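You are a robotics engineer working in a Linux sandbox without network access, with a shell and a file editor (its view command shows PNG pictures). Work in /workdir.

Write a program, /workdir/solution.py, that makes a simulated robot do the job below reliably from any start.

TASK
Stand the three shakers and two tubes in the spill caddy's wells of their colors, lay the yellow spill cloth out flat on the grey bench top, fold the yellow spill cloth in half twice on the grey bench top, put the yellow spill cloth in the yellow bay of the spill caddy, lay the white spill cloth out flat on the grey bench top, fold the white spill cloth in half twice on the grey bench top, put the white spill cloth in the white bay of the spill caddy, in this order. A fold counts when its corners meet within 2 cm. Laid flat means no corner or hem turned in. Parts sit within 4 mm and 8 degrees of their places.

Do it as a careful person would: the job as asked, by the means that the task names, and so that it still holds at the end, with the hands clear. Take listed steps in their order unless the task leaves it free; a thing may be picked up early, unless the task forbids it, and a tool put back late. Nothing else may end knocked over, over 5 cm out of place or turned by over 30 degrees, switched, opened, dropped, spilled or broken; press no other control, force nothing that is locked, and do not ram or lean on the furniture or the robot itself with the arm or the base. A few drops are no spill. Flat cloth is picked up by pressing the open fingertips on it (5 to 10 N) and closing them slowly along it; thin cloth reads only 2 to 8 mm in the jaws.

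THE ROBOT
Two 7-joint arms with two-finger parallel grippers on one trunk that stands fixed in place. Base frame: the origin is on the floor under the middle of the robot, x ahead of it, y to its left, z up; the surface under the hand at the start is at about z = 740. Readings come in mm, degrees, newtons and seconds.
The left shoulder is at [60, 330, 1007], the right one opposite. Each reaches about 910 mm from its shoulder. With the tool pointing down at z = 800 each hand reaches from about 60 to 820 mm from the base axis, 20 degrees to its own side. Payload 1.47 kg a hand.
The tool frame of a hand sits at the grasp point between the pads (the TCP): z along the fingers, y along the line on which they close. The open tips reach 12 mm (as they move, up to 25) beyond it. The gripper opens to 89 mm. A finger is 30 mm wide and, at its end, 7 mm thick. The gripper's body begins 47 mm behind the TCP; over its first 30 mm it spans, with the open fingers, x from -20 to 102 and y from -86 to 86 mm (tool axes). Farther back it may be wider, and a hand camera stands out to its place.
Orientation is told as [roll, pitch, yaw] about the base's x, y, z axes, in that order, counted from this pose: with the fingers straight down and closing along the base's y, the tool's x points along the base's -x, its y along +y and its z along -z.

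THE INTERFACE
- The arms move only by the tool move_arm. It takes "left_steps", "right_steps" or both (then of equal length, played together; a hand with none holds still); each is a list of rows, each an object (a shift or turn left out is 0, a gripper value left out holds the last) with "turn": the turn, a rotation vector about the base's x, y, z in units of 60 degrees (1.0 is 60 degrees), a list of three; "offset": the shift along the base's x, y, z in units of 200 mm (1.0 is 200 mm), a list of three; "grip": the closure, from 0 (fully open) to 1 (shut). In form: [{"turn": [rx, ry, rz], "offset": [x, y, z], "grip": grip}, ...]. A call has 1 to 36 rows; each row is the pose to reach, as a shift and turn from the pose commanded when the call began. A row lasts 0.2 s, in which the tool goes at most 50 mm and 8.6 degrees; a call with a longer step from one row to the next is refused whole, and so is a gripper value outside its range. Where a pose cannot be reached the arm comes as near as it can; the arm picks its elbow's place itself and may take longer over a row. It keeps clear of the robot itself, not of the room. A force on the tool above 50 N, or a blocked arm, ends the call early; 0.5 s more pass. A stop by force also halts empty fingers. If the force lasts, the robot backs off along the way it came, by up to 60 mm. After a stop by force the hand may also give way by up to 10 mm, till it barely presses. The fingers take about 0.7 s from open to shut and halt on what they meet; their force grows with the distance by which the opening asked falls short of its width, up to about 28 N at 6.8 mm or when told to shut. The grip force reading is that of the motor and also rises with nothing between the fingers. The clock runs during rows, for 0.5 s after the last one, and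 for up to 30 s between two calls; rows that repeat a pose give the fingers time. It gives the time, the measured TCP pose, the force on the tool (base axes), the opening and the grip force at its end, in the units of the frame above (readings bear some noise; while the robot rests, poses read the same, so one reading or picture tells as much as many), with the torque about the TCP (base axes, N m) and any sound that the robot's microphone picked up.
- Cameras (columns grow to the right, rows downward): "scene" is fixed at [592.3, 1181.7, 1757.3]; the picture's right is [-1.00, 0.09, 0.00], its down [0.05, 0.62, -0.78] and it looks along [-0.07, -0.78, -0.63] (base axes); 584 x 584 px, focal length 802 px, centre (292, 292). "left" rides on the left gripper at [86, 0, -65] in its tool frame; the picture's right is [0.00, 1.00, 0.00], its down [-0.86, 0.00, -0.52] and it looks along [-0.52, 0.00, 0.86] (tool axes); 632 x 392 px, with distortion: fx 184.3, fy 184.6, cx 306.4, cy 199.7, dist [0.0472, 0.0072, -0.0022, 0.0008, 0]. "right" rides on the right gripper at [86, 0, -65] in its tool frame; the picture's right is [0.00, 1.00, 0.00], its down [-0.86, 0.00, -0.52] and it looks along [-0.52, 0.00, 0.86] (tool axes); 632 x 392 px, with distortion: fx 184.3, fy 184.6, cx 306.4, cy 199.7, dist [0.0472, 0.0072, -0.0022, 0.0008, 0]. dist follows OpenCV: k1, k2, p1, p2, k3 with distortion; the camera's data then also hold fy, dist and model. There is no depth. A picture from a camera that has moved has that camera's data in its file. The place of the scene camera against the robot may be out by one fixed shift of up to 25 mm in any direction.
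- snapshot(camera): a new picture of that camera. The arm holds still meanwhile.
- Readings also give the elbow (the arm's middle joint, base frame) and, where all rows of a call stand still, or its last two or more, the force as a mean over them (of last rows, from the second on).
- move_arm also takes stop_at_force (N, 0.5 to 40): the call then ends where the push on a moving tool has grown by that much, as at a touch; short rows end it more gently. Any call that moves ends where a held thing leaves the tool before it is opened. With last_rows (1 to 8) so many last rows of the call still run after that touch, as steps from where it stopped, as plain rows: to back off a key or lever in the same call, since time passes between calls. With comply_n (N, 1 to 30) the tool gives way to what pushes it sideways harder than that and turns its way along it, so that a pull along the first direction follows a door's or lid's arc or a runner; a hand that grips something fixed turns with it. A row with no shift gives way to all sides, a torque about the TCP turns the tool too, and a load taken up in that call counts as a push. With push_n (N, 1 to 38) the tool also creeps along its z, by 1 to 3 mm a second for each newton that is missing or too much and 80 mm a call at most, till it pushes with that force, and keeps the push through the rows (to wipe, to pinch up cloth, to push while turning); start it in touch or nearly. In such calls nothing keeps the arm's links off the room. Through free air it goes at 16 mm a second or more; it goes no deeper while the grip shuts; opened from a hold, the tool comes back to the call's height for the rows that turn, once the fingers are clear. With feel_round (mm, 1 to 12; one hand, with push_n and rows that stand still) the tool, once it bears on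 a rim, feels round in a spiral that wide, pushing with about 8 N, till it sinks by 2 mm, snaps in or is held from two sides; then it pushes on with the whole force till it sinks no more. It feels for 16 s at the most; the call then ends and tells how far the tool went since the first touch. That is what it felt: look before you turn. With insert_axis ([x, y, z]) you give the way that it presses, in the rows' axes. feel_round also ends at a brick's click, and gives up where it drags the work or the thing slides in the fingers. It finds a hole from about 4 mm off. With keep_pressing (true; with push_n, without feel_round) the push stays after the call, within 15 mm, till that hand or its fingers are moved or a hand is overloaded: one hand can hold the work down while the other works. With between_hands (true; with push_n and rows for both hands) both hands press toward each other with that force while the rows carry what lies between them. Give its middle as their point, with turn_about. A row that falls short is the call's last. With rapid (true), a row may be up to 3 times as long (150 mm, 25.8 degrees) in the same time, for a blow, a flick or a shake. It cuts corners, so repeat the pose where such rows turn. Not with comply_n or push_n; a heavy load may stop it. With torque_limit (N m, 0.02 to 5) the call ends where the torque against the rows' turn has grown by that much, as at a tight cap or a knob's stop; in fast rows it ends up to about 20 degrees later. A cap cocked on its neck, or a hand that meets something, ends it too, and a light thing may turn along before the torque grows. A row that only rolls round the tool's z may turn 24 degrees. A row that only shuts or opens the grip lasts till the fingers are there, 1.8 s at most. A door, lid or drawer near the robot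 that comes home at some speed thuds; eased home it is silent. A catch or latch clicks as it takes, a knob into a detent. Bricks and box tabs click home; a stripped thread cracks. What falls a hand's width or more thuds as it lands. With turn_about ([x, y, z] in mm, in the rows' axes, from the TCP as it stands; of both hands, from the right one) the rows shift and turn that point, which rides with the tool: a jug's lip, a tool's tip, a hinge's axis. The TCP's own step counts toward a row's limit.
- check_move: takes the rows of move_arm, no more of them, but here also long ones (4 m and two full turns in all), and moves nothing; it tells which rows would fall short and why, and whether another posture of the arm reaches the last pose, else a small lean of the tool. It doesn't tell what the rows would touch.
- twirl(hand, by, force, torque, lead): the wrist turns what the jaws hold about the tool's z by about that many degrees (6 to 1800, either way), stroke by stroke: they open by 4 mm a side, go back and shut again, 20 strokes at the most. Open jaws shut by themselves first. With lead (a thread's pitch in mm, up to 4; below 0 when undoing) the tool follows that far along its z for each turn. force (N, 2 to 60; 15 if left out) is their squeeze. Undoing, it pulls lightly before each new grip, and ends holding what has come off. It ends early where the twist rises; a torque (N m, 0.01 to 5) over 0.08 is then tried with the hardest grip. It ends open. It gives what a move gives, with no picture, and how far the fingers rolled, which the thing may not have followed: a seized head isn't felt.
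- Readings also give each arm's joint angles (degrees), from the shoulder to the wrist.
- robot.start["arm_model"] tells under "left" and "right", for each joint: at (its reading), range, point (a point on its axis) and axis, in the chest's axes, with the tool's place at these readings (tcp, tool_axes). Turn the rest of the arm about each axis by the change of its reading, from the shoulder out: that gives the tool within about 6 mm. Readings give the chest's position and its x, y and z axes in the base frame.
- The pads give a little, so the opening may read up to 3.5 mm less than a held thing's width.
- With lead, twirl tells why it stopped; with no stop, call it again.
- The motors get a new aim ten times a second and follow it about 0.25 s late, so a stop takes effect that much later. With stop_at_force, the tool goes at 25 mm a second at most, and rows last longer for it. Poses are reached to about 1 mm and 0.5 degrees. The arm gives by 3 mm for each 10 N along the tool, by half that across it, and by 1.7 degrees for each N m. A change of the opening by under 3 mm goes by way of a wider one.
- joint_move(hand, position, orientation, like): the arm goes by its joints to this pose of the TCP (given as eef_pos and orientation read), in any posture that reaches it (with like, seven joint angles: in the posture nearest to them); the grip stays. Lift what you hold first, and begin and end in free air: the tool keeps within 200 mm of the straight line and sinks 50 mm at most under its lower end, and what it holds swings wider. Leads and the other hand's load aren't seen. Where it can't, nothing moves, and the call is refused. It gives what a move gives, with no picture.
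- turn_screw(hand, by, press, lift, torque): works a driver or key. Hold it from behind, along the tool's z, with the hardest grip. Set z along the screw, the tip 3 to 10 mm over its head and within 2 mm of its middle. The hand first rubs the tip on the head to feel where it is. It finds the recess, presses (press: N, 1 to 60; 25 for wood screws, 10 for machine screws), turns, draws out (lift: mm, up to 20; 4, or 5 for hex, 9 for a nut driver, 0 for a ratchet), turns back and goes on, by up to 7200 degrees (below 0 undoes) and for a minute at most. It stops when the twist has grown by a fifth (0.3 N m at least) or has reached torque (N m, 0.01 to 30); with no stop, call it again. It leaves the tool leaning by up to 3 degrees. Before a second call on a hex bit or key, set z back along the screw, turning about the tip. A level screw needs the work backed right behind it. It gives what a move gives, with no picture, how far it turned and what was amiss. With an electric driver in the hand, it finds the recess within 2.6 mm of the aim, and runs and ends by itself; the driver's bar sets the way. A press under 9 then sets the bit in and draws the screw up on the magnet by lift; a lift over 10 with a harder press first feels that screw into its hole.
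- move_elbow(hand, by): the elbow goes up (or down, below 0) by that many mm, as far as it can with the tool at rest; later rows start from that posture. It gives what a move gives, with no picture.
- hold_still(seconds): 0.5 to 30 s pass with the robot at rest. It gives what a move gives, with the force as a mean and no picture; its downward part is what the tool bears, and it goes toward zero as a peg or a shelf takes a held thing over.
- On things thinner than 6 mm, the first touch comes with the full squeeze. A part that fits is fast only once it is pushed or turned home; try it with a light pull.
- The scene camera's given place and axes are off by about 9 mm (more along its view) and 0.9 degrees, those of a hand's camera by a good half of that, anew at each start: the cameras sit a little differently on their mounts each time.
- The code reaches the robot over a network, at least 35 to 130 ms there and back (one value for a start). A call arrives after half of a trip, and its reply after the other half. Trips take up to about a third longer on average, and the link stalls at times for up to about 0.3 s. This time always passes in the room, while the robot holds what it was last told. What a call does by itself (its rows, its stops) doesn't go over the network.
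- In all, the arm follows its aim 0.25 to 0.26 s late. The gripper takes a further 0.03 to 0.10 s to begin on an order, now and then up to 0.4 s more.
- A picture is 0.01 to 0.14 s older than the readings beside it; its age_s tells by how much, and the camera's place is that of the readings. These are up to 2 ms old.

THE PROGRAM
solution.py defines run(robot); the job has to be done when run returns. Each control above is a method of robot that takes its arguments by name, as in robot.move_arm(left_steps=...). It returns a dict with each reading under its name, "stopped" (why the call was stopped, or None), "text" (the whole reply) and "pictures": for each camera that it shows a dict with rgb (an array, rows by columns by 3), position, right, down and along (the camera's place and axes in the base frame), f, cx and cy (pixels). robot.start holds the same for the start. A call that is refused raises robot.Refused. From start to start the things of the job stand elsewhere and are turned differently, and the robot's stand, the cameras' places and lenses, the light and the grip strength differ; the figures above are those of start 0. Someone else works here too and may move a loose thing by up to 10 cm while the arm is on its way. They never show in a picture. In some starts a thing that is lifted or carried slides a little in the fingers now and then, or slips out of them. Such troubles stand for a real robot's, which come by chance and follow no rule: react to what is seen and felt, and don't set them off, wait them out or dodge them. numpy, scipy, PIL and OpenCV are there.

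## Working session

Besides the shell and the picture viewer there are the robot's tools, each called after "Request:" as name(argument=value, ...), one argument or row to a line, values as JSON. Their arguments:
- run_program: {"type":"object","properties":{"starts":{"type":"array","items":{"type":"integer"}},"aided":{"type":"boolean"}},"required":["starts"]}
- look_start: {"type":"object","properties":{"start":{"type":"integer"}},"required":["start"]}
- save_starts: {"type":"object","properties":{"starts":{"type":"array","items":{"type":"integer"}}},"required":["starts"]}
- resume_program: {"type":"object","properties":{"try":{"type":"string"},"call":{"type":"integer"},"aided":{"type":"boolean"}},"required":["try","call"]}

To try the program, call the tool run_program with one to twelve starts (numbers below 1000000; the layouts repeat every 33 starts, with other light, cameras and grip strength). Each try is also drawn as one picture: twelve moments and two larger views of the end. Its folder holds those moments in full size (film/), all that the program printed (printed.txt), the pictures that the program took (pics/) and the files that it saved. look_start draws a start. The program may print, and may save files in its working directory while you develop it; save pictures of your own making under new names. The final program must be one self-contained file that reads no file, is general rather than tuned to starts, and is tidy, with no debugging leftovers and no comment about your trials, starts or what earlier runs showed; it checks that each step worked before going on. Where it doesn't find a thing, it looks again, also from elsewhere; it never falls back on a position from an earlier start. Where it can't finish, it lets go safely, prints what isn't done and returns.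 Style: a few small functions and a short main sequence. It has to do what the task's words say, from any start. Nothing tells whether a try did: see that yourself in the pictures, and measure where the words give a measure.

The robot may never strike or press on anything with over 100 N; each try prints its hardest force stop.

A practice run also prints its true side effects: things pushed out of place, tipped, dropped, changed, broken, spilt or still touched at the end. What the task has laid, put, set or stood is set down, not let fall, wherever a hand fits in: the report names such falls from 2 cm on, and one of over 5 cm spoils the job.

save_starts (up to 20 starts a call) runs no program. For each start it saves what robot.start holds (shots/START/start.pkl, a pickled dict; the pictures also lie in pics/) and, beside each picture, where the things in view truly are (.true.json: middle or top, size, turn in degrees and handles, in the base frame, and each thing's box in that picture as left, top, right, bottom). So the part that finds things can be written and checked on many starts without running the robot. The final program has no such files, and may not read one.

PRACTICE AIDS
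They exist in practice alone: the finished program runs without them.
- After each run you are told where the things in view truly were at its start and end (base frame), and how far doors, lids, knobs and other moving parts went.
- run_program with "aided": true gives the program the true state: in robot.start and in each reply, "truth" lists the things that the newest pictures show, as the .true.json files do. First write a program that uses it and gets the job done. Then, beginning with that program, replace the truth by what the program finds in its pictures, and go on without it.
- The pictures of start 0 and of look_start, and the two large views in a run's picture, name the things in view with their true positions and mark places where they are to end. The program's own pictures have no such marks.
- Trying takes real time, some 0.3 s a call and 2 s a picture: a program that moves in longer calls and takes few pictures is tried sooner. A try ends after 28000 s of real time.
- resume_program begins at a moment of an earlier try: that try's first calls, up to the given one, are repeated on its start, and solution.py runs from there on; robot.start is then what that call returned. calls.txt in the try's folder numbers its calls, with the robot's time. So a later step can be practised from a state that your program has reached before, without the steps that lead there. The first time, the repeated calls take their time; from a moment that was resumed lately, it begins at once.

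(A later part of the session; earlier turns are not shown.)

View /workdir/dev/view/a.png

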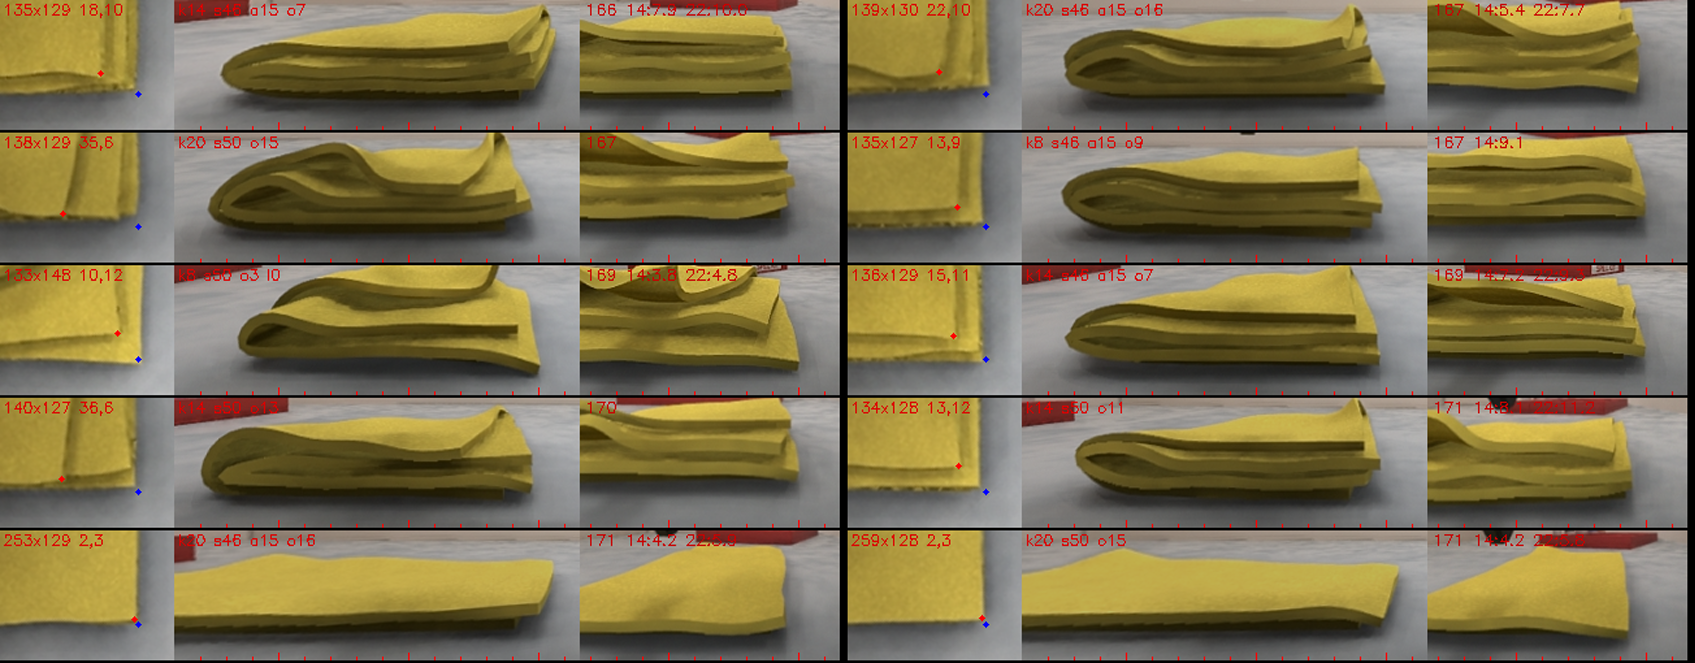

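```bash
cd /workdir; grep -n -B12 -A8 "^RIM" runs/021_start171/log.txt | cut -c1-230 | head -75; cat dev/lg.sh; cat dev/strip.py
```

```text
247-   #199 t=384.8 rt=369   R11 [401.3, -369.5, 1029.2] [-0.1, 0.0, 179.8] F[0.2, -0.4, -0.8] w88.8 g0.1 J[-26, -28, 16, 132, 8, 75, -14] E[-15, -277, 1291]
248-   #200 t=389.1 rt=371   L18 [518.9, -181.5, 880.4] [0.0, 0.2, -174.7] F[0.3, 0.8, 0.1] w59.5 g0.2 J[31, 55, 35, 55, -29, 77, 65] E[274, 167, 1138]
249-   #201 t=390.9 rt=372   L6 [520.4, -188.9, 790.9] [-4.6, -0.2, -174.7] F[-0.9, 0.0, -0.6] w59.5 g0.0 J[37, 67, 30, 45, -30, 77, 65] E[272, 135, 1079]
250-   #202 t=392.6 rt=374  {'stop_at_force': 5} L5 [519.9, -187.3, 765.4] [-4.6, -0.2, -174.7] F[-0.3, -0.5, 2.0] w59.5 g0.6 J[37, 68, 29, 47, -31, 74, 65] E[274, 134, 1073]
251-   #203 t=394.0 rt=376  {'push_n': 10} L4 [520.0, -187.5, 763.9] [-4.8, -0.1, -174.6] F[-1.4, 1.0, 9.5] w60.6 g3.1 J[37, 69, 29, 46, -31, 74, 65] E[275, 135, 1068]
252-share -0.71 drop 5.4 z -3.5 [-0.5  1.  10.1]
253-   #204 t=395.6 rt=378  {'push_n': 10} L5 [519.9, -188.0, 763.9] [-5.1, 0.2, -174.4] F[-0.4, 1.3, 9.4] w60.6 g2.8 J[38, 69, 29, 46, -31, 75, 65] E[273, 132, 1067]
254-share -0.62 drop 6.3 z -3.1 [ 0.5  1.3 10. ]
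255-   #205 t=397.3 rt=380  {'push_n': 10} L5 [520.1, -188.6, 763.9] [-5.6, 0.1, -174.4] F[-2.6, 0.7, 11.7] w60.8 g3.6 J[38, 70, 28, 44, -31, 76, 65] E[271, 131, 1062]
256-share -0.17 drop 7.0 z -2.7 [-1.7  0.7 12.3]
257-   #206 t=399.1 rt=383  {'push_n': 10} L13 [519.7, -176.8, 768.1] [-11.3, 0.2, -174.7] F[0.9, -3.1, 12.2] w28.1 g1.5 J[45, 79, 25, 24, -31, 89, 61] E[259, 105, 1018]
258-   TEXT left hand out of reach, approached as far as the arm can: row 6 (row 6: the arm is stretched; short by 1.0 mm and 1.0 degrees)
259:RIM 52 2 28.1 1.5
260-   #207 snap pics/246_left.png
261-   #208 t=400.8 rt=387   L21 [517.8, -150.7, 786.0] [-7.7, 0.2, -174.5] F[2.2, 0.8, 0.9] w29.6 g0.1 J[34, 60, 26, 59, -28, 73, 65] E[273, 154, 1116]
262-   TEXT stopped in row 5 (left hand): the held thing left the tool; the commanded pose is now the measured one
263-   #209 snap pics/248_left.png
264-   #210 t=403.9 rt=393   L7 [515.2, -148.2, 784.4] [-7.8, -0.1, -174.7] F[-0.2, 0.2, -0.1] w41.5 g0.1 J[34, 59, 26, 61, -28, 72, 65] E[279, 159, 1120]
265-   #211 t=405.7 rt=396   L6 [513.4, -151.8, 917.1] [-0.3, -0.2, -174.9] F[0.1, -0.1, -1.6] w41.5 g0.0 J[29, 46, 30, 63, -22, 76, 62] E[256, 188, 1177]
266-   #212 t=409.4 rt=398   L15 [396.8, 368.5, 1030.4] [0.0, 0.2, 180.0] F[0.1, -0.4, 0.2] w41.5 g0.1 J[-14, -28, 6, 132, 3, 75, -10] E[-27, 301, 1293]
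267-   #213 t=412.0 rt=399   R10 [465.6, -49.3, 1035.8] [-0.1, 14.1, -145.5] F[-0.6, -0.1, 1.0] w88.8 g0.0 J[-8, -10, 40, 118, 9, 56, -6] E[52, -293, 1303]
--
396-   TEXT right hand out of reach, approached as far as the arm can: row 1
397-TRY k14 s50 o11
398-   #315 t=659.2 rt=740   R11 [453.7, -145.8, 958.5] [11.6, -3.8, -95.1] F[0.2, 0.2, -0.2] w88.6 g0.0 J[8, -12, 20, 133, -7, 51, -53] E[47, -313, 1304]
399-   #316 t=662.3 rt=742   R12 [399.7, -369.2, 1029.8] [-0.3, 0.0, 179.7] F[0.0, 1.0, 0.4] w88.6 g0.0 J[-14, -27, 6, 132, 3, 75, -9] E[-23, -305, 1290]
400-   #317 t=666.5 rt=745   L18 [505.5, -179.0, 877.5] [-0.1, -0.1, 171.2] F[-0.5, -0.6, 0.7] w57.5 g0.1 J[31, 52, 32, 61, -26, 74, 52] E[267, 171, 1152]
401-   #318 t=668.3 rt=747   L6 [509.6, -180.1, 792.1] [-4.6, 0.1, 171.2] F[-0.4, 0.4, 0.9] w57.5 g0.1 J[35, 60, 28, 58, -29, 71, 53] E[275, 150, 1113]
402-   #319 t=670.0 rt=748  {'stop_at_force': 5} L5 [509.9, -180.0, 766.2] [-4.6, 0.1, 171.2] F[-0.3, -0.1, 3.2] w57.5 g1.2 J[36, 63, 27, 58, -30, 68, 53] E[278, 147, 1099]
403-   #320 t=671.4 rt=751  {'push_n': 10} L4 [510.2, -180.2, 764.4] [-4.8, 0.3, 171.3] F[-1.1, 1.9, 9.7] w58.4 g1.7 J[36, 63, 27, 58, -30, 68, 54] E[277, 145, 1098]
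404-share -0.66 drop 5.4 z -3.0 [-0.7  1.5  8.8]
405-   #321 t=673.1 rt=754  {'push_n': 10} L5 [510.2, -180.7, 764.5] [-5.4, 0.1, 171.3] F[-0.9, 1.9, 8.9] w58.4 g3.1 J[36, 64, 26, 56, -30, 70, 53] E[273, 143, 1095]
406-share -0.35 drop 6.2 z -2.5 [-0.5  1.5  8. ]
407-   #322 t=676.3 rt=763  {'push_n': 10} L13 [513.8, -165.3, 767.7] [-16.4, 0.3, 171.1] F[0.7, -0.8, 10.3] w8.4 g27.9 J[44, 71, 21, 38, -32, 85, 52] E[259, 111, 1053]
408:RIM 50 2 8.4 27.9
409-   #323 snap pics/372_left.png
410-   #324 t=681.5 rt=779   L22 [540.8, 26.7, 778.4] [38.1, -0.2, 171.0] F[-0.4, -0.9, 0.8] w7.0 g25.2 J[-29, 52, 56, 114, -6, 28, 8] E[301, 414, 1164]
411-   #325 snap pics/374_left.png
412-   #326 t=683.8 rt=784   L7 [543.8, 40.0, 778.4] [37.9, -0.3, 170.9] F[0.7, -0.1, 1.3] w42.7 g0.1 J[-31, 52, 56, 115, -6, 29, 7] E[294, 420, 1166]
413-   #327 t=686.2 rt=787   L8 [547.9, 67.7, 922.0] [0.1, 0.1, 171.0] F[-0.6, 0.1, 0.6] w42.7 g0.1 J[-12, 25, 48, 101, -20, 63, 33] E[219, 325, 1261]
414-   #328 t=687.2 rt=788 move_elbow {'hand': 'left', 'by': 150} L0 [548.3, 68.1, 921.8] [0.1, 0.0, 171.0] F[0.8, -0.6, 0.7] w42.7 g0.1 J[-5, 22, 38, 101, -15, 62, 30] E[213, 314, 1264]
415-   TEXT left hand out of reach, approached as far as the arm can: row 1
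416-   #329 t=690.0 rt=789   L10 [398.0, 373.2, 1030.7] [-0.2, -0.1, -179.7] F[0.4, -0.1, 0.4] w42.7 g0.1 J[-25, -28, 14, 132, 7, 75, -14] E[-16, 281, 1289]
--
612-TRY k20 s46 a15 o16
613-   #480 t=1055.2 rt=1343   R11 [454.4, -147.4, 960.3] [11.9, -3.3, -91.8] F[0.0, -0.5, 0.1] w88.5 g0.1 J[11, -13, 16, 134, -7, 50, -57] E[43, -318, 1304]
614-   #481 t=1058.2 rt=1344   R12 [401.4, -370.0, 1032.0] [0.0, 0.0, 179.9] F[-1.2, 0.2, 0.4] w88.5 g0.1 J[-11, -26, 4, 132, 2, 75, -8] E[-22, -310, 1294]
615-   #482 t=1062.5 rt=1347   L18 [522.2, -183.0, 878.5] [-0.2, 0.2, 177.7] F[0.5, -0.1, 0.5] w53.3 g0.0 J[32, 56, 34, 53, -28, 78, 57] E[271, 158, 1133]
616-   #483 t=1064.3 rt=1348   L6 [521.2, -186.1, 790.0] [-5.1, 0.3, 177.7] F[-0.5, -0.8, 0.0] w53.3 g0.1 J[37, 66, 29, 48, -31, 76, 58] E[274, 136, 1082]
617-   #484 t=1066.0 rt=1349  {'stop_at_force': 5} L5 [521.7, -186.7, 766.5] [-5.1, 0.4, 177.8] F[-0.6, -0.1, 3.7] w53.5 g0.9 J[37, 68, 28, 48, -31, 74, 58] E[274, 137, 1076]
618-   #485 t=1067.4 rt=1352  {'push_n': 10} L4 [522.1, -186.5, 765.2] [-5.3, 0.5, 177.9] F[-1.6, 0.8, 9.1] w54.1 g2.3 J[38, 68, 28, 48, -31, 74, 58] E[272, 134, 1075]
619-share -0.97 drop 5.4 z -2.2 [-1.1  1.6  9.1]
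620-   #486 t=1069.0 rt=1355  {'push_n': 10} L5 [522.1, -187.4, 765.0] [-6.1, 0.2, 177.6] F[-2.1, 1.4, 10.2] w54.1 g2.5 J[39, 70, 28, 44, -31, 76, 57] E[272, 130, 1065]
621-share -0.34 drop 6.6 z -1.9 [-1.6  2.2 10.2]
622-   #487 t=1071.0 rt=1358  {'push_n': 10} L13 [522.5, -176.8, 768.5] [-12.5, 0.5, 177.4] F[0.9, -3.7, 9.8] w25.1 g1.8 J[46, 78, 24, 25, -32, 89, 54] E[254, 102, 1017]
623-   TEXT left hand out of reach, approached as far as the arm can: row 6 (row 6: the arm is stretched; short by 0.0 mm and 0.0 degrees)
624:RIM 46 2 25.1 1.8
625-   #488 snap pics/546_left.png
626-   #489 t=1072.5 rt=1362   L22 [521.9, -156.4, 782.0] [-8.7, 0.0, 177.9] F[1.2, 0.1, 0.1] w26.9 g0.0 J[36, 62, 25, 55, -29, 75, 58] E[274, 146, 1099]
627-   TEXT stopped in row 5 (left hand): the held thing left the tool; the commanded pose is now the measured one
628-   #490 snap pics/548_left.png
629-   #491 t=1074.7 rt=1365   L7 [520.3, -152.3, 781.3] [-8.8, -0.3, 177.5] F[0.1, 0.5, 0.0] w42.4 g0.1 J[35, 61, 25, 57, -29, 74, 57] E[274, 150, 1107]
630-   #492 t=1076.5 rt=1367   L6 [519.1, -160.3, 920.5] [0.0, -0.2, 177.5] F[-0.3, -1.3, -1.0] w42.4 g0.1 J[31, 48, 30, 58, -22, 78, 54] E[260, 180, 1168]
631-   #493 t=1080.1 rt=1369   L15 [399.8, 372.1, 1027.3] [0.2, 0.0, 179.8] F[1.0, 1.0, -0.4] w42.4 g0.0 J[-16, -27, 7, 132, 4, 74, -11] E[-22, 301, 1293]
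632-   #494 t=1083.0 rt=1371   R11 [485.7, -40.8, 1037.6] [0.0, 14.1, -145.8] F[0.1, -0.4, -0.6] w88.5 g0.1 J[7, -4, 26, 114, 2, 56, -2] E[82, -304, 1300]
--
711-   #556 t=1226.2 rt=1553   R11 [455.5, -140.5, 956.2] [12.1, -3.9, -87.5] F[-0.3, -0.7, -0.4] w88.7 g0.1 J[12, -12, 17, 134, -7, 48, -60] E[46, -318, 1305]
712-   #557 t=1229.4 rt=1556   R13 [399.4, -369.7, 1028.8] [0.1, -0.1, 179.8] F[0.1, 0.7, 0.2] w88.7 g0.0 J[-12, -27, 4, 132, 2, 75, -8] E[-23, -310, 1292]
713-   #558 t=1233.8 rt=1560   L18 [541.4, -167.4, 961.9] [0.1, 0.0, 179.7] F[0.4, -1.0, -0.8] w58.7 g0.1 J[40, 60, 24, 27, -21, 94, 50] E[259, 133, 1109]
714-   TEXT left hand out of reach, approached as far as the arm can: row 14 (row 14: the arm is stretched; short by 11.0 mm and 0.0 degrees)
715-   #559 t=1237.0 rt=1563   L9 [542.6, -180.3, 790.4] [-4.5, 0.1, 179.8] F[0.0, -0.4, 0.0] w58.7 g0.0 J[42, 68, 16, 40, -19, 76, 53] E[269, 126, 1070]
716-   #560 t=1238.7 rt=1566  {'stop_at_force': 5} L5 [541.9, -181.3, 765.3] [-4.5, 0.3, 179.8] F[0.0, 0.6, 3.3] w59.2 g0.4 J[42, 70, 16, 41, -19, 74, 54] E[268, 124, 1060]
717-   #561 t=1240.1 rt=1569  {'push_n': 10} L4 [542.3, -181.4, 763.9] [-4.8, 0.1, 179.9] F[-1.0, 0.9, 9.7] w59.7 g2.0 J[42, 71, 16, 39, -19, 75, 53] E[268, 122, 1057]
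718-share -0.68 drop 5.4 z -3.5 [-1.   1.3  9.7]
719-   #562 t=1241.7 rt=1573  {'push_n': 10} L5 [542.3, -181.9, 763.9] [-5.3, 0.1, 180.0] F[-2.4, 1.1, 10.0] w59.9 g2.3 J[43, 73, 15, 36, -19, 77, 53] E[266, 123, 1047]
#!/bin/sh
# lg.sh run from to : compact log
sed -n "${2:-1},${3:-9999}p" /workdir/runs/$1/log.txt | sed -E 's/ J\[[^]]*\]//g; s/ E\[[^]]*\]//g; s/ rt=[0-9]+//; s/array//g; s/^ +//; s/, /,/g' | cut -c1-${4:-200}
"""strip.py run colour scale starts... : one row of outline pictures per start"""
import sys,glob,cv2,numpy as np
run,col,scale=sys.argv[1],sys.argv[2],float(sys.argv[3]); rows=[]; first=int(__import__('os').environ.get('FIRST',1)); N=int(__import__('os').environ.get('N',7))
for s in sys.argv[4:]:
    fs=sorted(glob.glob(f'/workdir/runs/{run}_start{s}/o_*{col}*.png')); fs=fs[first:first+N] if first>=0 else fs[first:]
    ims=[cv2.resize(cv2.imread(f),None,fx=scale,fy=scale,interpolation=cv2.INTER_AREA) for f in fs] or [np.zeros((20,20,3),'u1')]
    r=np.hstack(ims); cv2.putText(r,s,(2,14),0,.5,(255,255,255),2); rows.append(r)
W=max(r.shape[1] for r in rows); cv2.imwrite('/workdir/dev/view/a.png',np.vstack([np.pad(r,((0,0),(0,W-r.shape[1]),(0,0))) for r in rows]))
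```

```bash
cd /workdir; for d in runs/021_*; do echo "== $d $(grep -E '^(SEE|FLAT)' $d/log.txt | awk '/^FLAT/{printf "| "; next} {printf "%s:%s ", $2, substr($4,1,4)}')"; done
```

```text
== runs/021_start160 0:firs 1:slid 2:lay | 3:fold 4:k14 5:undo 6:lay 7:drag 8:drag 9:lay 10:lay 11:lay 12:drag 13:drag 14:lay 15:lay 16:lay | 17:fold 18:k20 19:undo 20:lay 21:lay 22:lay 23:drag 24:lay 25:lay | 26:fold 27:k8 28:undo 29:lay 30:lay 31:lay 32:lay 33:lay | 34:fold 35:k14 36:undo 37:drag 38:drag 39:lay 40:lay | 41:fold 42:k20 43:undo 
== runs/021_start161 0:firs 1:slid | 2:fold 3:k20 4:undo 5:lay 6:lay 7:lay 8:lay 9:lay 10:lay 11:lay | 12:fold 13:k8 14:undo 15:lay 16:lay 17:lay 18:drag 19:lay 20:lay 21:lay 22:drag 23:drag 24:drag 25:drag 26:lay 27:lay | 28:fold 29:k14 30:undo 31:lay 32:lay 33:lay 34:drag 35:lay 36:lay 37:lay 38:drag 39:lay 40:lay 41:lay 42:lay 
== runs/021_start162 0:firs 1:slid 2:lay 3:lay | 4:fold 5:k8 6:undo 7:lay 8:lay 9:lay 10:lay 11:lay 12:lay | 13:fold 14:k14 15:undo 16:lay 17:lay 18:lay 19:drag 20:lay 21:lay 22:lay 23:lay | 24:fold 25:k20 26:undo 27:lay 28:lay 29:lay 30:lay | 31:fold 32:k8 33:undo 34:lay 35:lay 36:drag 37:lay 38:lay 39:lay 40:lay 41:drag 42:lay 
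== runs/021_start163 0:firs 1:slid 2:lay 3:lay 4:lay | 5:fold 6:k14 7:undo 8:lay 9:slid 10:lay 11:lay 12:lay 13:drag 14:lay 15:lay 16:lay | 17:fold 18:k20 19:undo 20:lay 21:lay 22:lay 23:lay 24:lay 25:drag 26:lay 27:drag 28:lay 29:lay 30:lay 31:drag 32:lay 
== runs/021_start164 0:firs 1:slid 2:lay 3:lay 4:lay 5:lay | 6:fold 7:k20 8:undo 9:lay 10:lay 11:drag 12:lay 13:lay 14:lay 15:lay 16:lay 17:lay 18:lay | 19:fold 20:k8 21:undo 22:lay 23:lay 24:lay 25:drag 26:lay 27:lay 28:lay 29:lay 30:lay 31:lay 32:lay | 33:fold 34:k14 35:undo 36:lay 37:lay 38:lay 39:drag 40:lay 41:lay 42:drag 43:lay 
== runs/021_start165 0:firs 1:slid 2:lay 3:lay 4:drag 5:drag 6:drag 7:lay 8:lay 9:lay 10:lay 11:lay 12:lay | 13:fold 14:k8 15:undo 16:lay 17:lay 18:lay 19:lay | 20:fold 21:k14 22:undo 23:lay 24:lay 25:lay 26:drag 27:lay 28:lay 29:lay | 30:fold 31:k20 32:undo 33:lay | 34:fold 35:k8 36:undo 37:lay 38:drag 39:lay 40:lay | 41:fold 
== runs/021_start166 0:firs 1:slid 2:lay | 3:fold 4:k14 5:undo 6:lay 7:lay 8:lay 9:lay 10:drag 11:lay 12:lay 13:lay 14:lay 15:lay 16:lay 17:lay 18:lay 
== runs/021_start167 0:firs 1:slid 2:lay | 3:fold 4:k20 5:undo 6:lay 7:lay 8:lay 9:drag 10:drag 11:lay | 12:fold 13:k8 14:undo 15:lay 16:lay 17:lay 18:drag 19:lay 20:lay | 21:fold 22:k14 23:undo 24:lay 25:lay 26:lay 27:drag 28:lay 29:lay 30:lay 31:lay | 32:fold 33:k20 34:undo 35:lay 36:lay 37:lay 38:drag 39:lay | 40:fold 41:k8 42:undo 
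== runs/021_start168 0:firs 1:slid 2:lay 3:lay 4:drag 5:lay 6:lay 7:lay | 8:fold 9:k8 10:undo 11:lay 12:drag 13:drag 14:drag 15:lay 16:lay 17:lay 18:drag 19:lay 20:lay 21:lay 22:lay 23:drag 
== runs/021_start169 0:firs 1:slid 2:lay 3:lay | 4:fold 5:k14 6:undo 7:lay 8:lay 9:lay 10:drag 11:lay 12:lay | 13:fold 14:k20 15:undo 16:lay 17:drag 18:lay 19:lay | 20:fold 21:k8 22:undo 23:drag 24:lay 25:lay | 26:fold 27:k14 28:undo 29:lay 30:lay 31:lay 32:lay 33:drag 34:lay 35:lay 36:lay 37:drag 38:lay 39:lay | 40:fold 41:fold 
== runs/021_start170 0:firs 1:slid 2:lay | 3:fold 4:k20 5:undo 6:lay 7:lay 8:lay 9:lay | 10:fold 11:k8 12:undo 13:lay 14:drag 15:lay | 16:fold 17:k14 18:undo 19:lay 20:lay 21:lay 22:drag 23:lay 24:lay 25:lay 26:lay 27:lay 28:slid 29:drag 30:drag 31:lay 
== runs/021_start171 0:firs 1:slid 2:slid 3:slid 4:lay | 5:fold 6:k8 7:undo 8:lay 9:lay 10:lay 11:lay | 12:fold 13:k14 14:undo 15:lay 16:lay 17:lay 18:drag 19:lay 20:lay | 21:fold 22:k20 23:undo 24:lay | 25:fold 26:k8 27:undo 28:lay 29:lay 30:lay | 31:fold 32:k14 33:undo 34:lay 35:lay 36:lay 37:drag 38:drag 39:lay 40:lay 41:lay | 42:fold 43:k20 44:undo 45:lay 46:lay 
```

```bash
cd /workdir; cat > dev/seq.py <<'E'
"""seq.py run scale start:a-b ... : outline pictures, 7 per row"""
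import sys,glob,cv2,numpy as np
run,scale=sys.argv[1],float(sys.argv[2]); ims=[]; W=int(__import__('os').environ.get('W',7))
for spec in sys.argv[3:]:
    s,r=spec.split(':'); a,b=map(int,r.split('-')); row=[]
    for k in range(a,b+1):
        for f in glob.glob(f'/workdir/runs/{run}_start{s}/o_{k:02d}_*'):
            im=cv2.resize(cv2.imread(f),None,fx=scale,fy=scale,interpolation=cv2.INTER_AREA); cv2.putText(im,f'{s}:{k}',(2,12),0,.4,(255,255,255),1); row.append(im)
    ims+=row+[0*row[0]]*(-len(row)%W)
cv2.imwrite('/workdir/dev/view/a.png',np.vstack([np.hstack(ims[i:i+W]) for i in range(0,len(ims),W)]))
E
python3 dev/seq.py 021 0.72 166:5-18 163:19-32
```

```text
(no output)
```

View /workdir/dev/view/a.png

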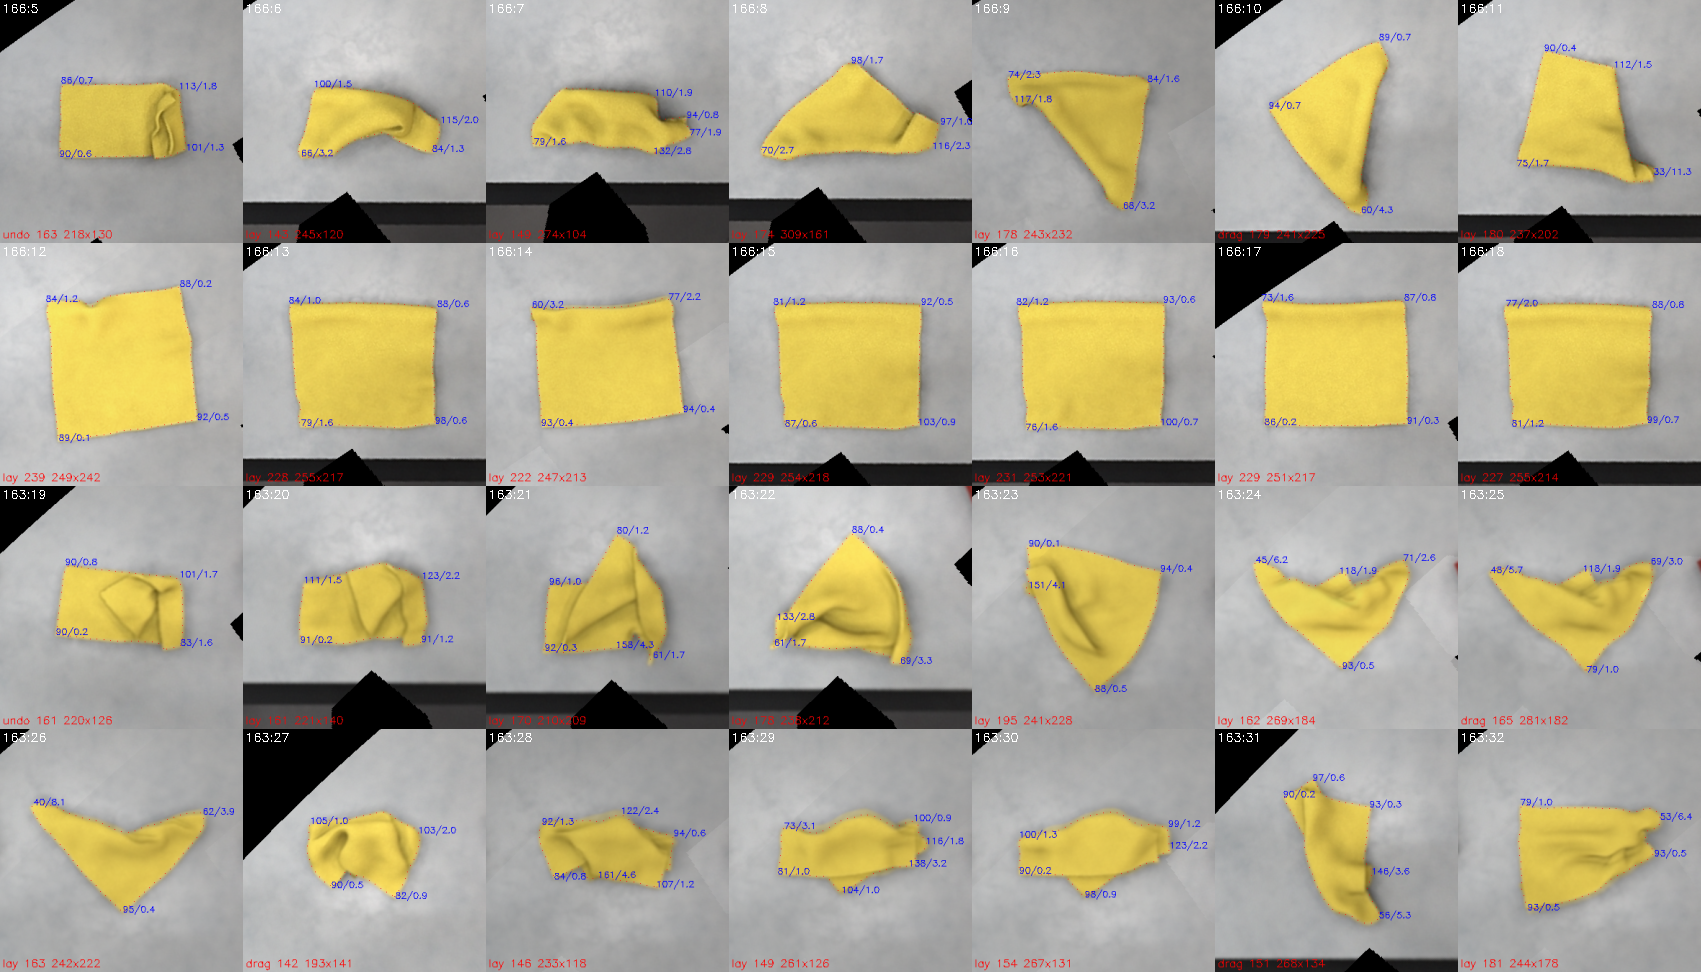

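```bash
cd /workdir; awk '/^SEE 12 /,/^SEE 15 /' runs/021_start166/log.txt | sed -E 's/ J\[[^]]*\]//g; s/ E\[[^]]*\]//g; s/ rt=[0-9]+//; s/array//g; s/^ +//; s/, /,/g' | cut -c1-250 | head -40
```

```text
SEE 12 yellow lay 2 [493.8 -76. ] side 238.8 box 249.0 242.0 [(92,0.5),(88,0.2),(84,1.2),(89,0.1)]
#290 t=669.8   L10 [394.8,148.3,986.3] [-0.2,-0.6,-119.5] F[0.0,0.5,0.0] w50.3 g0.0 R10 [454.8,-126.0,988.5] [-4.8,2.1,141.8] F[-0.1,-0.2,0.3] w49.7 g0.0
#291 t=672.3   L9 [390.2,16.1,879.5] [0.1,-0.4,-83.3] F[0.3,-0.8,0.4] w50.3 g0.1 R9 [422.0,-183.7,880.2] [0.1,0.0,98.5] F[0.4,-0.6,0.1] w49.7 g0.0
#292 t=673.9   L5 [391.0,15.9,789.8] [0.1,-0.4,-83.3] F[0.2,0.0,0.4] w50.3 g0.2 R5 [421.5,-183.6,790.7] [0.0,0.0,98.5] F[0.0,-0.3,0.5] w49.7 g0.1
#293 t=675.5  {'stop_at_force': 5} L4 [391.5,16.5,767.8] [0.2,-0.5,-83.3] F[0.1,-1.1,1.2] w50.3 g0.2 R4 [422.6,-184.2,768.1] [0.0,0.0,98.5] F[0.8,0.2,1.0] w49.7 g0.3
#294 t=682.7  {'push_n': 6} L6 [392.5,14.7,768.9] [0.3,-0.3,-83.2] F[-1.1,-2.1,6.4] w6.3 g5.5 R6 [424.1,-182.7,768.9] [-0.5,0.0,98.2] F[0.0,1.1,6.3] w4.5 g27.6
PINCH 50.0 6 [6.3,4.5]
#295 t=686.6   L16 [600.2,27.7,1007.4] [7.7,0.1,-90.3] F[-0.5,-3.2,-0.2] w6.0 g4.8 R16 [599.1,-175.4,1009.1] [-7.3,0.1,90.2] F[0.6,4.2,-0.5] w3.9 g28.2
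#296 t=687.8  {'stop_at_force': 1.5} L6 [600.4,28.2,1008.0] [7.7,0.1,-90.3] F[0.0,-3.1,-0.9] w6.0 g4.4 R6 [599.0,-174.9,1009.1] [-7.3,0.1,90.1] F[0.8,2.7,-0.1] w3.9 g27.9
TEXT stopped in row 3 (left hand): the force on the tool changed by as much as was asked; the commanded pose now lies on the row's line,as far along as the tool got
taut 202.674927172725 191.1048251519397 [ 0.  -3.1 -0.9] [ 0.8  2.7 -0.1] [-1.  0.] {'left': ([391.6, 16.2,767.7, 96.9,  0. , -0. ]),'right': ([ 422.1,-184.2, 767.7, -81.7,  -0. ,   0. ])}
#297 t=692.3   L19 [310.9,22.8,771.7] [0.2,0.3,-89.7] F[-0.5,0.0,-0.8] w6.0 g4.3 R19 [310.9,-170.5,770.9] [-0.6,-0.1,90.3] F[1.0,0.6,0.4] w3.9 g28.1
#298 t=694.5   L7 [291.1,23.0,772.0] [0.2,0.2,-89.6] F[-0.1,-0.2,0.0] w50.4 g0.1 R7 [291.5,-170.5,771.4] [-0.4,-0.1,90.2] F[-0.3,-0.6,0.3] w50.3 g0.1
#299 t=696.6   L7 [289.9,23.1,919.9] [0.0,0.0,-89.6] F[0.2,1.1,-0.1] w50.4 g0.0 R7 [290.7,-170.6,919.6] [-0.2,0.0,90.1] F[-0.3,-0.2,0.3] w50.3 g0.1
#300 t=700.2   L14 [401.1,371.3,1029.4] [0.1,0.1,-179.9] F[-0.4,-0.3,-0.4] w50.4 g0.1
#301 t=701.3 move_elbow {'hand': 'left','by': 150} L0 [401.1,371.1,1029.4] [0.0,0.1,-179.7] F[0.2,-0.3,-0.2] w50.4 g0.1
TEXT left hand out of reach,approached as far as the arm can: row 1
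#302 t=704.0   R10 [343.3,-136.2,987.5] [-6.7,5.1,162.8] F[0.2,0.9,0.4] w89.0 g0.0
#303 t=706.5   R9 [380.3,-112.3,1035.3] [0.0,13.9,-146.1] F[0.4,-0.1,-0.3] w89.0 g0.1
#304 snap pics/354_right.png
SEE 13 yellow lay 1 [367.7 -68.9] side 228.2 box 254.7 216.9 [(98,0.6),(88,0.6),(84,1.0),(79,1.6)]
#305 t=709.5   L10 [424.9,187.6,990.4] [-0.1,-0.2,-129.7] F[-0.4,-0.2,-0.7] w50.4 g0.1 R10 [413.4,-146.7,993.7] [-6.0,2.2,142.6] F[0.2,-0.6,-0.5] w49.9 g0.0
#306 t=712.3   L11 [443.7,41.9,879.6] [-0.2,0.1,-89.9] F[0.0,-0.1,-0.2] w50.4 g0.0 R11 [439.1,-173.6,880.6] [0.1,0.2,86.0] F[-0.1,0.8,0.7] w49.9 g0.1
#307 t=713.9   L5 [443.8,42.3,789.3] [-0.2,0.1,-89.9] F[-0.9,0.6,-0.3] w50.4 g0.0 R5 [439.6,-173.1,790.1] [0.1,0.1,86.1] F[0.1,0.2,0.0] w49.9 g0.0
#308 t=715.5  {'stop_at_force': 5} L4 [444.4,41.9,768.1] [-0.1,0.1,-89.9] F[-0.3,-0.3,0.5] w50.4 g0.1 R4 [439.8,-173.8,768.4] [0.1,0.1,85.6] F[0.3,-0.5,0.9] w49.9 g0.2
#309 t=718.7  {'push_n': 6} L6 [446.2,39.2,770.6] [0.3,-0.2,-90.0] F[0.5,-1.8,6.8] w5.3 g27.7 R6 [440.5,-172.8,770.2] [-0.3,-0.3,85.8] F[-0.9,1.0,6.3] w6.8 g22.9
PINCH 50.0 6 [5.3,6.8]
#310 t=722.5   L16 [278.3,35.7,1005.8] [-0.2,0.0,-89.9] F[-0.3,-3.1,-0.5] w4.9 g28.6 R16 [280.2,-181.8,1007.3] [0.3,-0.1,89.7] F[0.0,2.2,0.1] w6.4 g21.7
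#311 t=723.7  {'stop_at_force': 1.5} L3 [279.4,36.7,1006.8] [-0.3,0.0,-89.9] F[-0.5,-2.4,-0.3] w4.9 g28.0 R3 [279.9,-181.7,1007.7] [0.4,-0.1,89.7] F[-0.6,2.2,0.6] w6.4 g22.2
TEXT stopped in row 3 (left hand): the force on the tool changed by as much as was asked; the commanded pose now lies on the row's line,as far along as the tool got
taut 215.51924344023587 206.40057234357238 [-0.5 -2.4 -0.3] [-0.6  2.2  0.6] [1. 0.] {'left': ([444.5, 41.9,767.7, 90. , -0. , -0. ]),'right': ([ 439.1,-173.6, 767.7, -94.2,   0. ,   0. ])}
#312 t=728.4   L19 [572.5,29.3,773.7] [0.1,0.2,-90.0] F[-1.2,0.0,3.3] w4.9 g27.7 R19 [571.5,-178.5,772.0] [-0.3,0.5,90.1] F[-0.4,0.3,0.7] w6.4 g22.4
#313 t=730.6   L7 [591.3,29.3,771.9] [-0.1,0.1,-90.1] F[0.3,-0.2,0.0] w50.6 g0.0 R7 [590.4,-177.6,772.4] [-0.3,0.5,90.1] F[0.5,0.0,0.0] w50.5 g0.0
#314 t=732.7   L7 [590.7,29.8,918.6] [-0.1,0.1,-90.1] F[0.3,0.3,0.5] w50.6 g0.0 R7 [590.4,-178.5,919.1] [0.0,0.4,90.1] F[-0.2,-0.1,0.4] w50.5 g0.0
#315 t=736.7   L13 [400.1,370.7,1028.5] [0.3,0.2,-179.9] F[0.5,0.8,-0.7] w50.6 g0.0
#316 t=739.3   R10 [466.0,-140.1,988.1] [-6.5,5.6,163.2] F[-0.4,0.4,-0.1] w88.3 g0.1
#317 t=741.8   R9 [379.5,-112.7,1036.3] [0.0,14.0,-145.7] F[-0.2,-0.4,-0.1] w88.3 g0.1
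#318 snap pics/369_right.png
#319 t=743.9   R6 [510.3,-35.9,1036.1] [-0.1,14.3,-146.8] F[0.0,-0.5,0.1] w88.3 g0.1
#320 snap pics/371_right.png
```

```bash
cd /workdir; python3 dev/seq.py 021 0.72 165:0-12 168:0-7 164:0-5
```

```text
(no output)
```

View /workdir/dev/view/a.png

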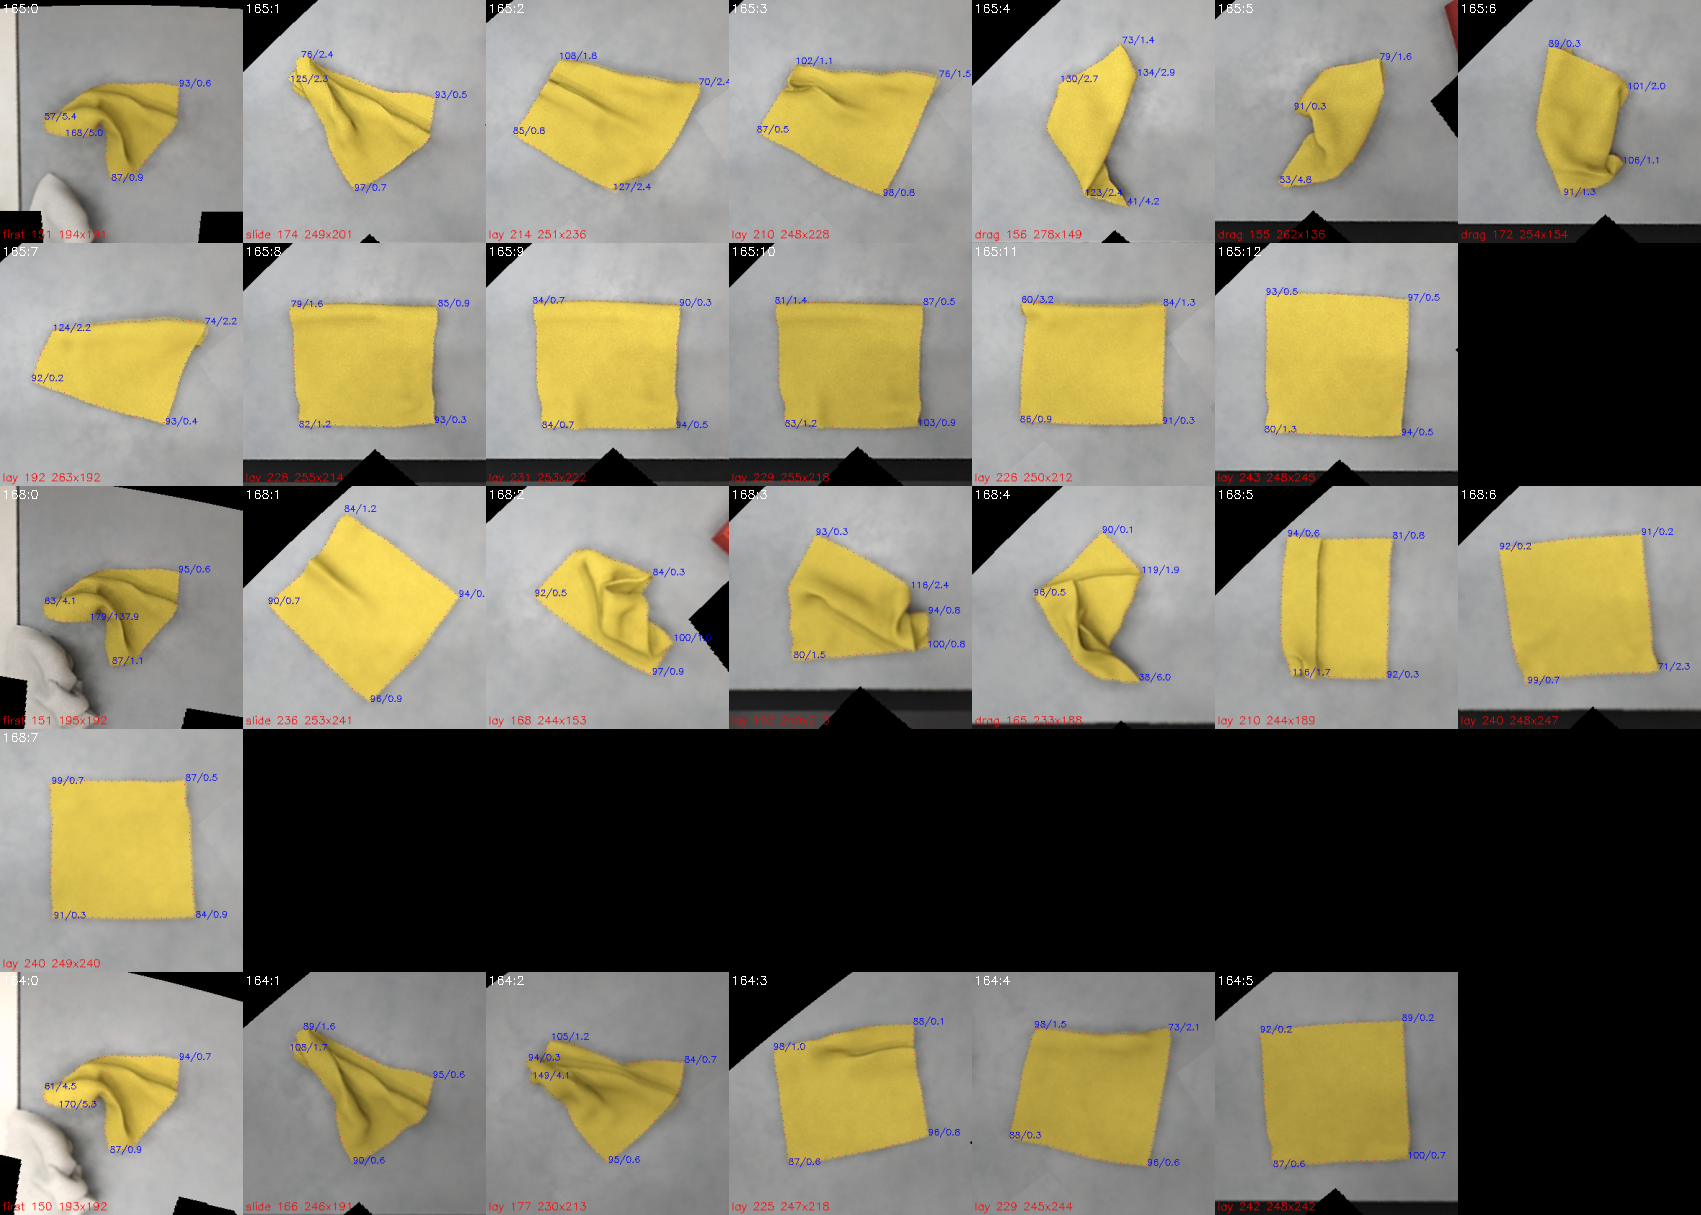

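```bash
cd /workdir/dev; cat t12.py | head -30; cat t17.py; cat mock.py; cd ..; for d in runs/021_* runs/020_*; do echo "$d slips: $(grep -c 'left the tool' $d/log.txt) pinches: $(grep -c -E '^(PINCH|RIM)' $d/log.txt) reach: $(grep -c 'stretched' $d/log.txt) $(grep '^zone' $d/log.txt | tr '\n' ' ')"; done
```

```text
from off import *
np.set_printoptions(precision=0,suppress=True)
def room_of(s):
    T=truth(s); r=Room(); b=T['grey bench top']; r.low=np.array(b['top'][:2])-[395,596]; r.high=np.array(b['top'][:2])+[395,596]
    y,w=(np.array(T[c+' bay of the spill caddy']['top'][:2],float) for c in BAYS); u=-perp(unit(w-y)); r.caddy=np.array([*((y+w)/2+30*u),heading(u)]); r.seated=set(BOTTLES); return r
if __name__=='__main__':
  for s in range(33):
    r=room_of(s); out=[]
    for c in BAYS:
        choose_zone(r,c); turns={LEFT:90,RIGHT:-90}
        sl=[min(way_slack(h,hem_way(r,turns,205,d)[h]) for h in HANDS) for d in (HOME,OUT)]
        xy=on_caddy(r.caddy,BAYS[c],0)[:2]; ob=r.obstacles(None); res=[]
        for k in range(4):
            for lean in (0,10,20,30,40):
                t=wrist_turn(RIGHT,xy,r.caddy[2]+90*k); p=pose(xy,782,t,lean*towards(bearing(RIGHT,xy)))
                if way_slack(RIGHT,[p,at_height(p,930)])>0: break
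            res.append(f'{lean}/{r.clearance(p,60,ob):.0f}')
        out.append(f'z{r.zone[1]:4.0f} lay {sl[0]:.0f} {sl[1]:.0f} bay {xy} '+' '.join(res))
    print(s,' | '.join(out))
from mock import *
import tempfile,io,contextlib,sol; os.chdir(tempfile.mkdtemp()); np.set_printoptions(precision=0,suppress=True,linewidth=200)
sys.path.insert(0,'/workdir'); import solution as S
def fake_see(rig,room,colour):
    t=P.get('tag'); sol.look_at(rig,RIGHT,room.zone,1120)
    if t=='undo': P['tag']='x'; return rect(np.array([room.low[0]+260,room.zone[1]]),128,254,2)
    return rect(room.zone,249,249,4) if t in('first','lay') else rect(np.array([room.low[0]+260,room.zone[1]]),128,264,2) if t in ('fold1','shear') else rect(room.zone+[60,65],128,131,3)
sol.see_cloth=S.see_cloth=fake_see
real=sol.top_corner
def tc(v,c,e,h): real(v,c,e,h); return c-12*e-4*h
sol.top_corner=devx.top_corner=tc
for s in (28,23,10,5,12,9,17,19):
  for ci,col in enumerate(BAYS):
    r=room_of(s); choose_zone(r,col); f=Fake(); rig=Rig(f)
    with contextlib.redirect_stdout(io.StringIO()) as o:
        P['tag']=('first','undo')[ci]; k=S.cycle(rig,r,col,s,ci)
    print(s,col,k,r.zone,f.n,len(f.low),min([w for w in f.low if w[0]==RIGHT],key=lambda w:w[2],default=0),min([w for w in f.low if w[0]==LEFT],key=lambda w:w[2],default=0),[l[:60] for l in o.getvalue().split('\n') if l.startswith(('bay','NO','taut'))])
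from off import *
from t12 import room_of
import devx
class Fake:
    class Refused(Exception): pass
    def __init__(s):
        s.P={h:PARKED[h][:3].copy() for h in HANDS}; s.A={h:tool_axes(PARKED[h]) for h in HANDS}; s.w={h:88.6 for h in HANDS}; s.t={h:0. for h in HANDS}; s.low=[]; s.n=0; s.start=s.reply()
    def reply(s):
        r={'stopped':None,'text':'','t':0}
        for h in HANDS:
            r[h+'_eef_pos']=s.P[h].tolist(); r[h+'_orientation']=Rotation.from_matrix(s.A[h]*[-1,1,-1]).as_euler('xyz',degrees=True).tolist()
            r[h+'_joint angles']=[0]*6+[SIDE[h]*(s.t[h]-bearing(h,s.P[h]))]; r[h+'_opening']=max(s.w[h],6); r[h+'_contact_force']=[0,0,0]; r[h+'_moment']=[0,0,0]; r[h+'_grip_force']=0; r[h+'_elbow']=(shoulder(h)+[0,90*(s.n%3==0),290]).tolist()
        return r
    def move_arm(s,**kw):
        s.n+=1
        for h in HANDS:
            rows=kw.get(h+'_steps')
            if not rows: continue
            assert len(rows)<=36; P0,A0=s.P[h].copy(),s.A[h].copy()
            for r in rows:
                P=P0+200*np.array(r.get('offset',[0,0,0])); A=Rotation.from_rotvec(60*np.array(r.get('turn',[0,0,0])),degrees=True).as_matrix()@A0
                assert np.linalg.norm(P-s.P[h])<=50 and np.degrees(Rotation.from_matrix(A@s.A[h].T).magnitude())<=8.6,(P,s.P[h])
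                s.P[h],s.A[h]=P,A; s.w[h]=88.6*(1-r['grip']) if 'grip' in r else s.w[h]
                lean=unit(A[:2,2])*math.degrees(math.acos(np.clip(-A[2,2],-1,1))); t=-heading(tool_axes(pose((0,0),0,0,lean)).T@A[:,0]); s.t[h]+=wrap(t-s.t[h])
                p=np.array([*P,s.t[h],*lean]); sl=slack(h,p)
                if sl<0: s.low.append((h,p.round(),round(sl)))
        return s.reply()
    def move_elbow(s,**kw): return s.reply()
    def joint_move(s,**kw): return s.reply()
    def snapshot(s,camera):
        p=load(f'/workdir/shots/0/pics/000_{camera}.png').picture; A=s.A[camera]@np.array([[0,-.8558,-.5172],[1,0,0],[0,-.5172,.8558]])
        p.update(position=s.P[camera]+s.A[camera]@CAMERA_IN_TOOL,right=A[:,0],down=A[:,1],along=A[:,2]); return {'pictures':{camera:p}}
def outline_of(run,k,shift=None):
    L=[l for l in open(f'/workdir/runs/{run}/log.txt') if l.startswith('SEE')][k]; f=glob.glob(f'/workdir/runs/{run}/o_{k:02d}*')[0]; im=cv2.imread(f); c=np.array([float(x) for x in L.split('[')[1].split(']')[0].split()])
    g=Grid.around(c if shift is None else shift,210,1.25); rgb=im[::-1,::-1,::-1].astype('f4')+1
    m=(yellowness(rgb) if 'yellow' in f else whiteness(rgb))>.45
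    if 'white' in f and 'first' in L: m[:,int(168+(65/1.25)):]=False
    return Outline(biggest_blob(ndimage.binary_opening(ndimage.binary_fill_holes(ndimage.binary_closing(m,iterations=3)))),g),im,g
def rect(c,a,b,t=0):
    g=Grid.around(c,200,1.5); d=g.xy-c; return Outline((abs(d@towards(t))<a/2)&(abs(d@perp(towards(t)))<b/2),g)
runs/021_start160 slips: 1 pinches: 45 reach: 3 zone [394. 140.] 
runs/021_start161 slips: 2 pinches: 45 reach: 1 zone [406.  78.] 
runs/021_start162 slips: 0 pinches: 43 reach: 0 zone [402.  20.] 
runs/021_start163 slips: 5 pinches: 35 reach: 0 zone [406.  34.] 
runs/021_start164 slips: 0 pinches: 46 reach: 0 zone [406. -22.] 
runs/021_start165 slips: 0 pinches: 41 reach: 0 zone [402.  20.] 
runs/021_start166 slips: 0 pinches: 19 reach: 0 zone [406. -74.] 
runs/021_start167 slips: 0 pinches: 44 reach: 0 zone [394.  94.] 
runs/021_start168 slips: 3 pinches: 25 reach: 0 zone [394.  18.] 
runs/021_start169 slips: 1 pinches: 42 reach: 0 zone [450.  30.] 
runs/021_start170 slips: 1 pinches: 32 reach: 0 zone [390.  54.] 
runs/021_start171 slips: 8 pinches: 46 reach: 6 zone [450. -78.] 
runs/020_start148 slips: 0 pinches: 12 reach: 0 zone [402. -30.] zone [402.  20.] 
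runs/020_start149 slips: 0 pinches: 14 reach: 2 zone [450.  42.] zone [450.  42.] 
runs/020_start150 slips: 0 pinches: 4 reach: 0 zone [402.  20.] 
runs/020_start151 slips: 3 pinches: 23 reach: 0 zone [450.  90.] zone [450.  90.] 
runs/020_start152 slips: 0 pinches: 14 reach: 0 zone [394. -78.] zone [394.  20.] 
runs/020_start153 slips: 2 pinches: 27 reach: 0 zone [450.  20.] zone [450.  20.] 
runs/020_start154 slips: 0 pinches: 20 reach: 0 zone [398. 118.] zone [398. 118.] 
runs/020_start155 slips: 0 pinches: 13 reach: 0 zone [446.  20.] zone [446.  20.] 
runs/020_start156 slips: 0 pinches: 14 reach: 0 zone [394.  64.] zone [394. 106.] 
runs/020_start157 slips: 1 pinches: 15 reach: 0 zone [450.  20.] zone [450.  20.] 
runs/020_start158 slips: 1 pinches: 16 reach: 0 zone [458.  98.] zone [458.  98.] 
runs/020_start159 slips: 1 pinches: 13 reach: 0 zone [394.  30.] zone [394.  34.] 
```

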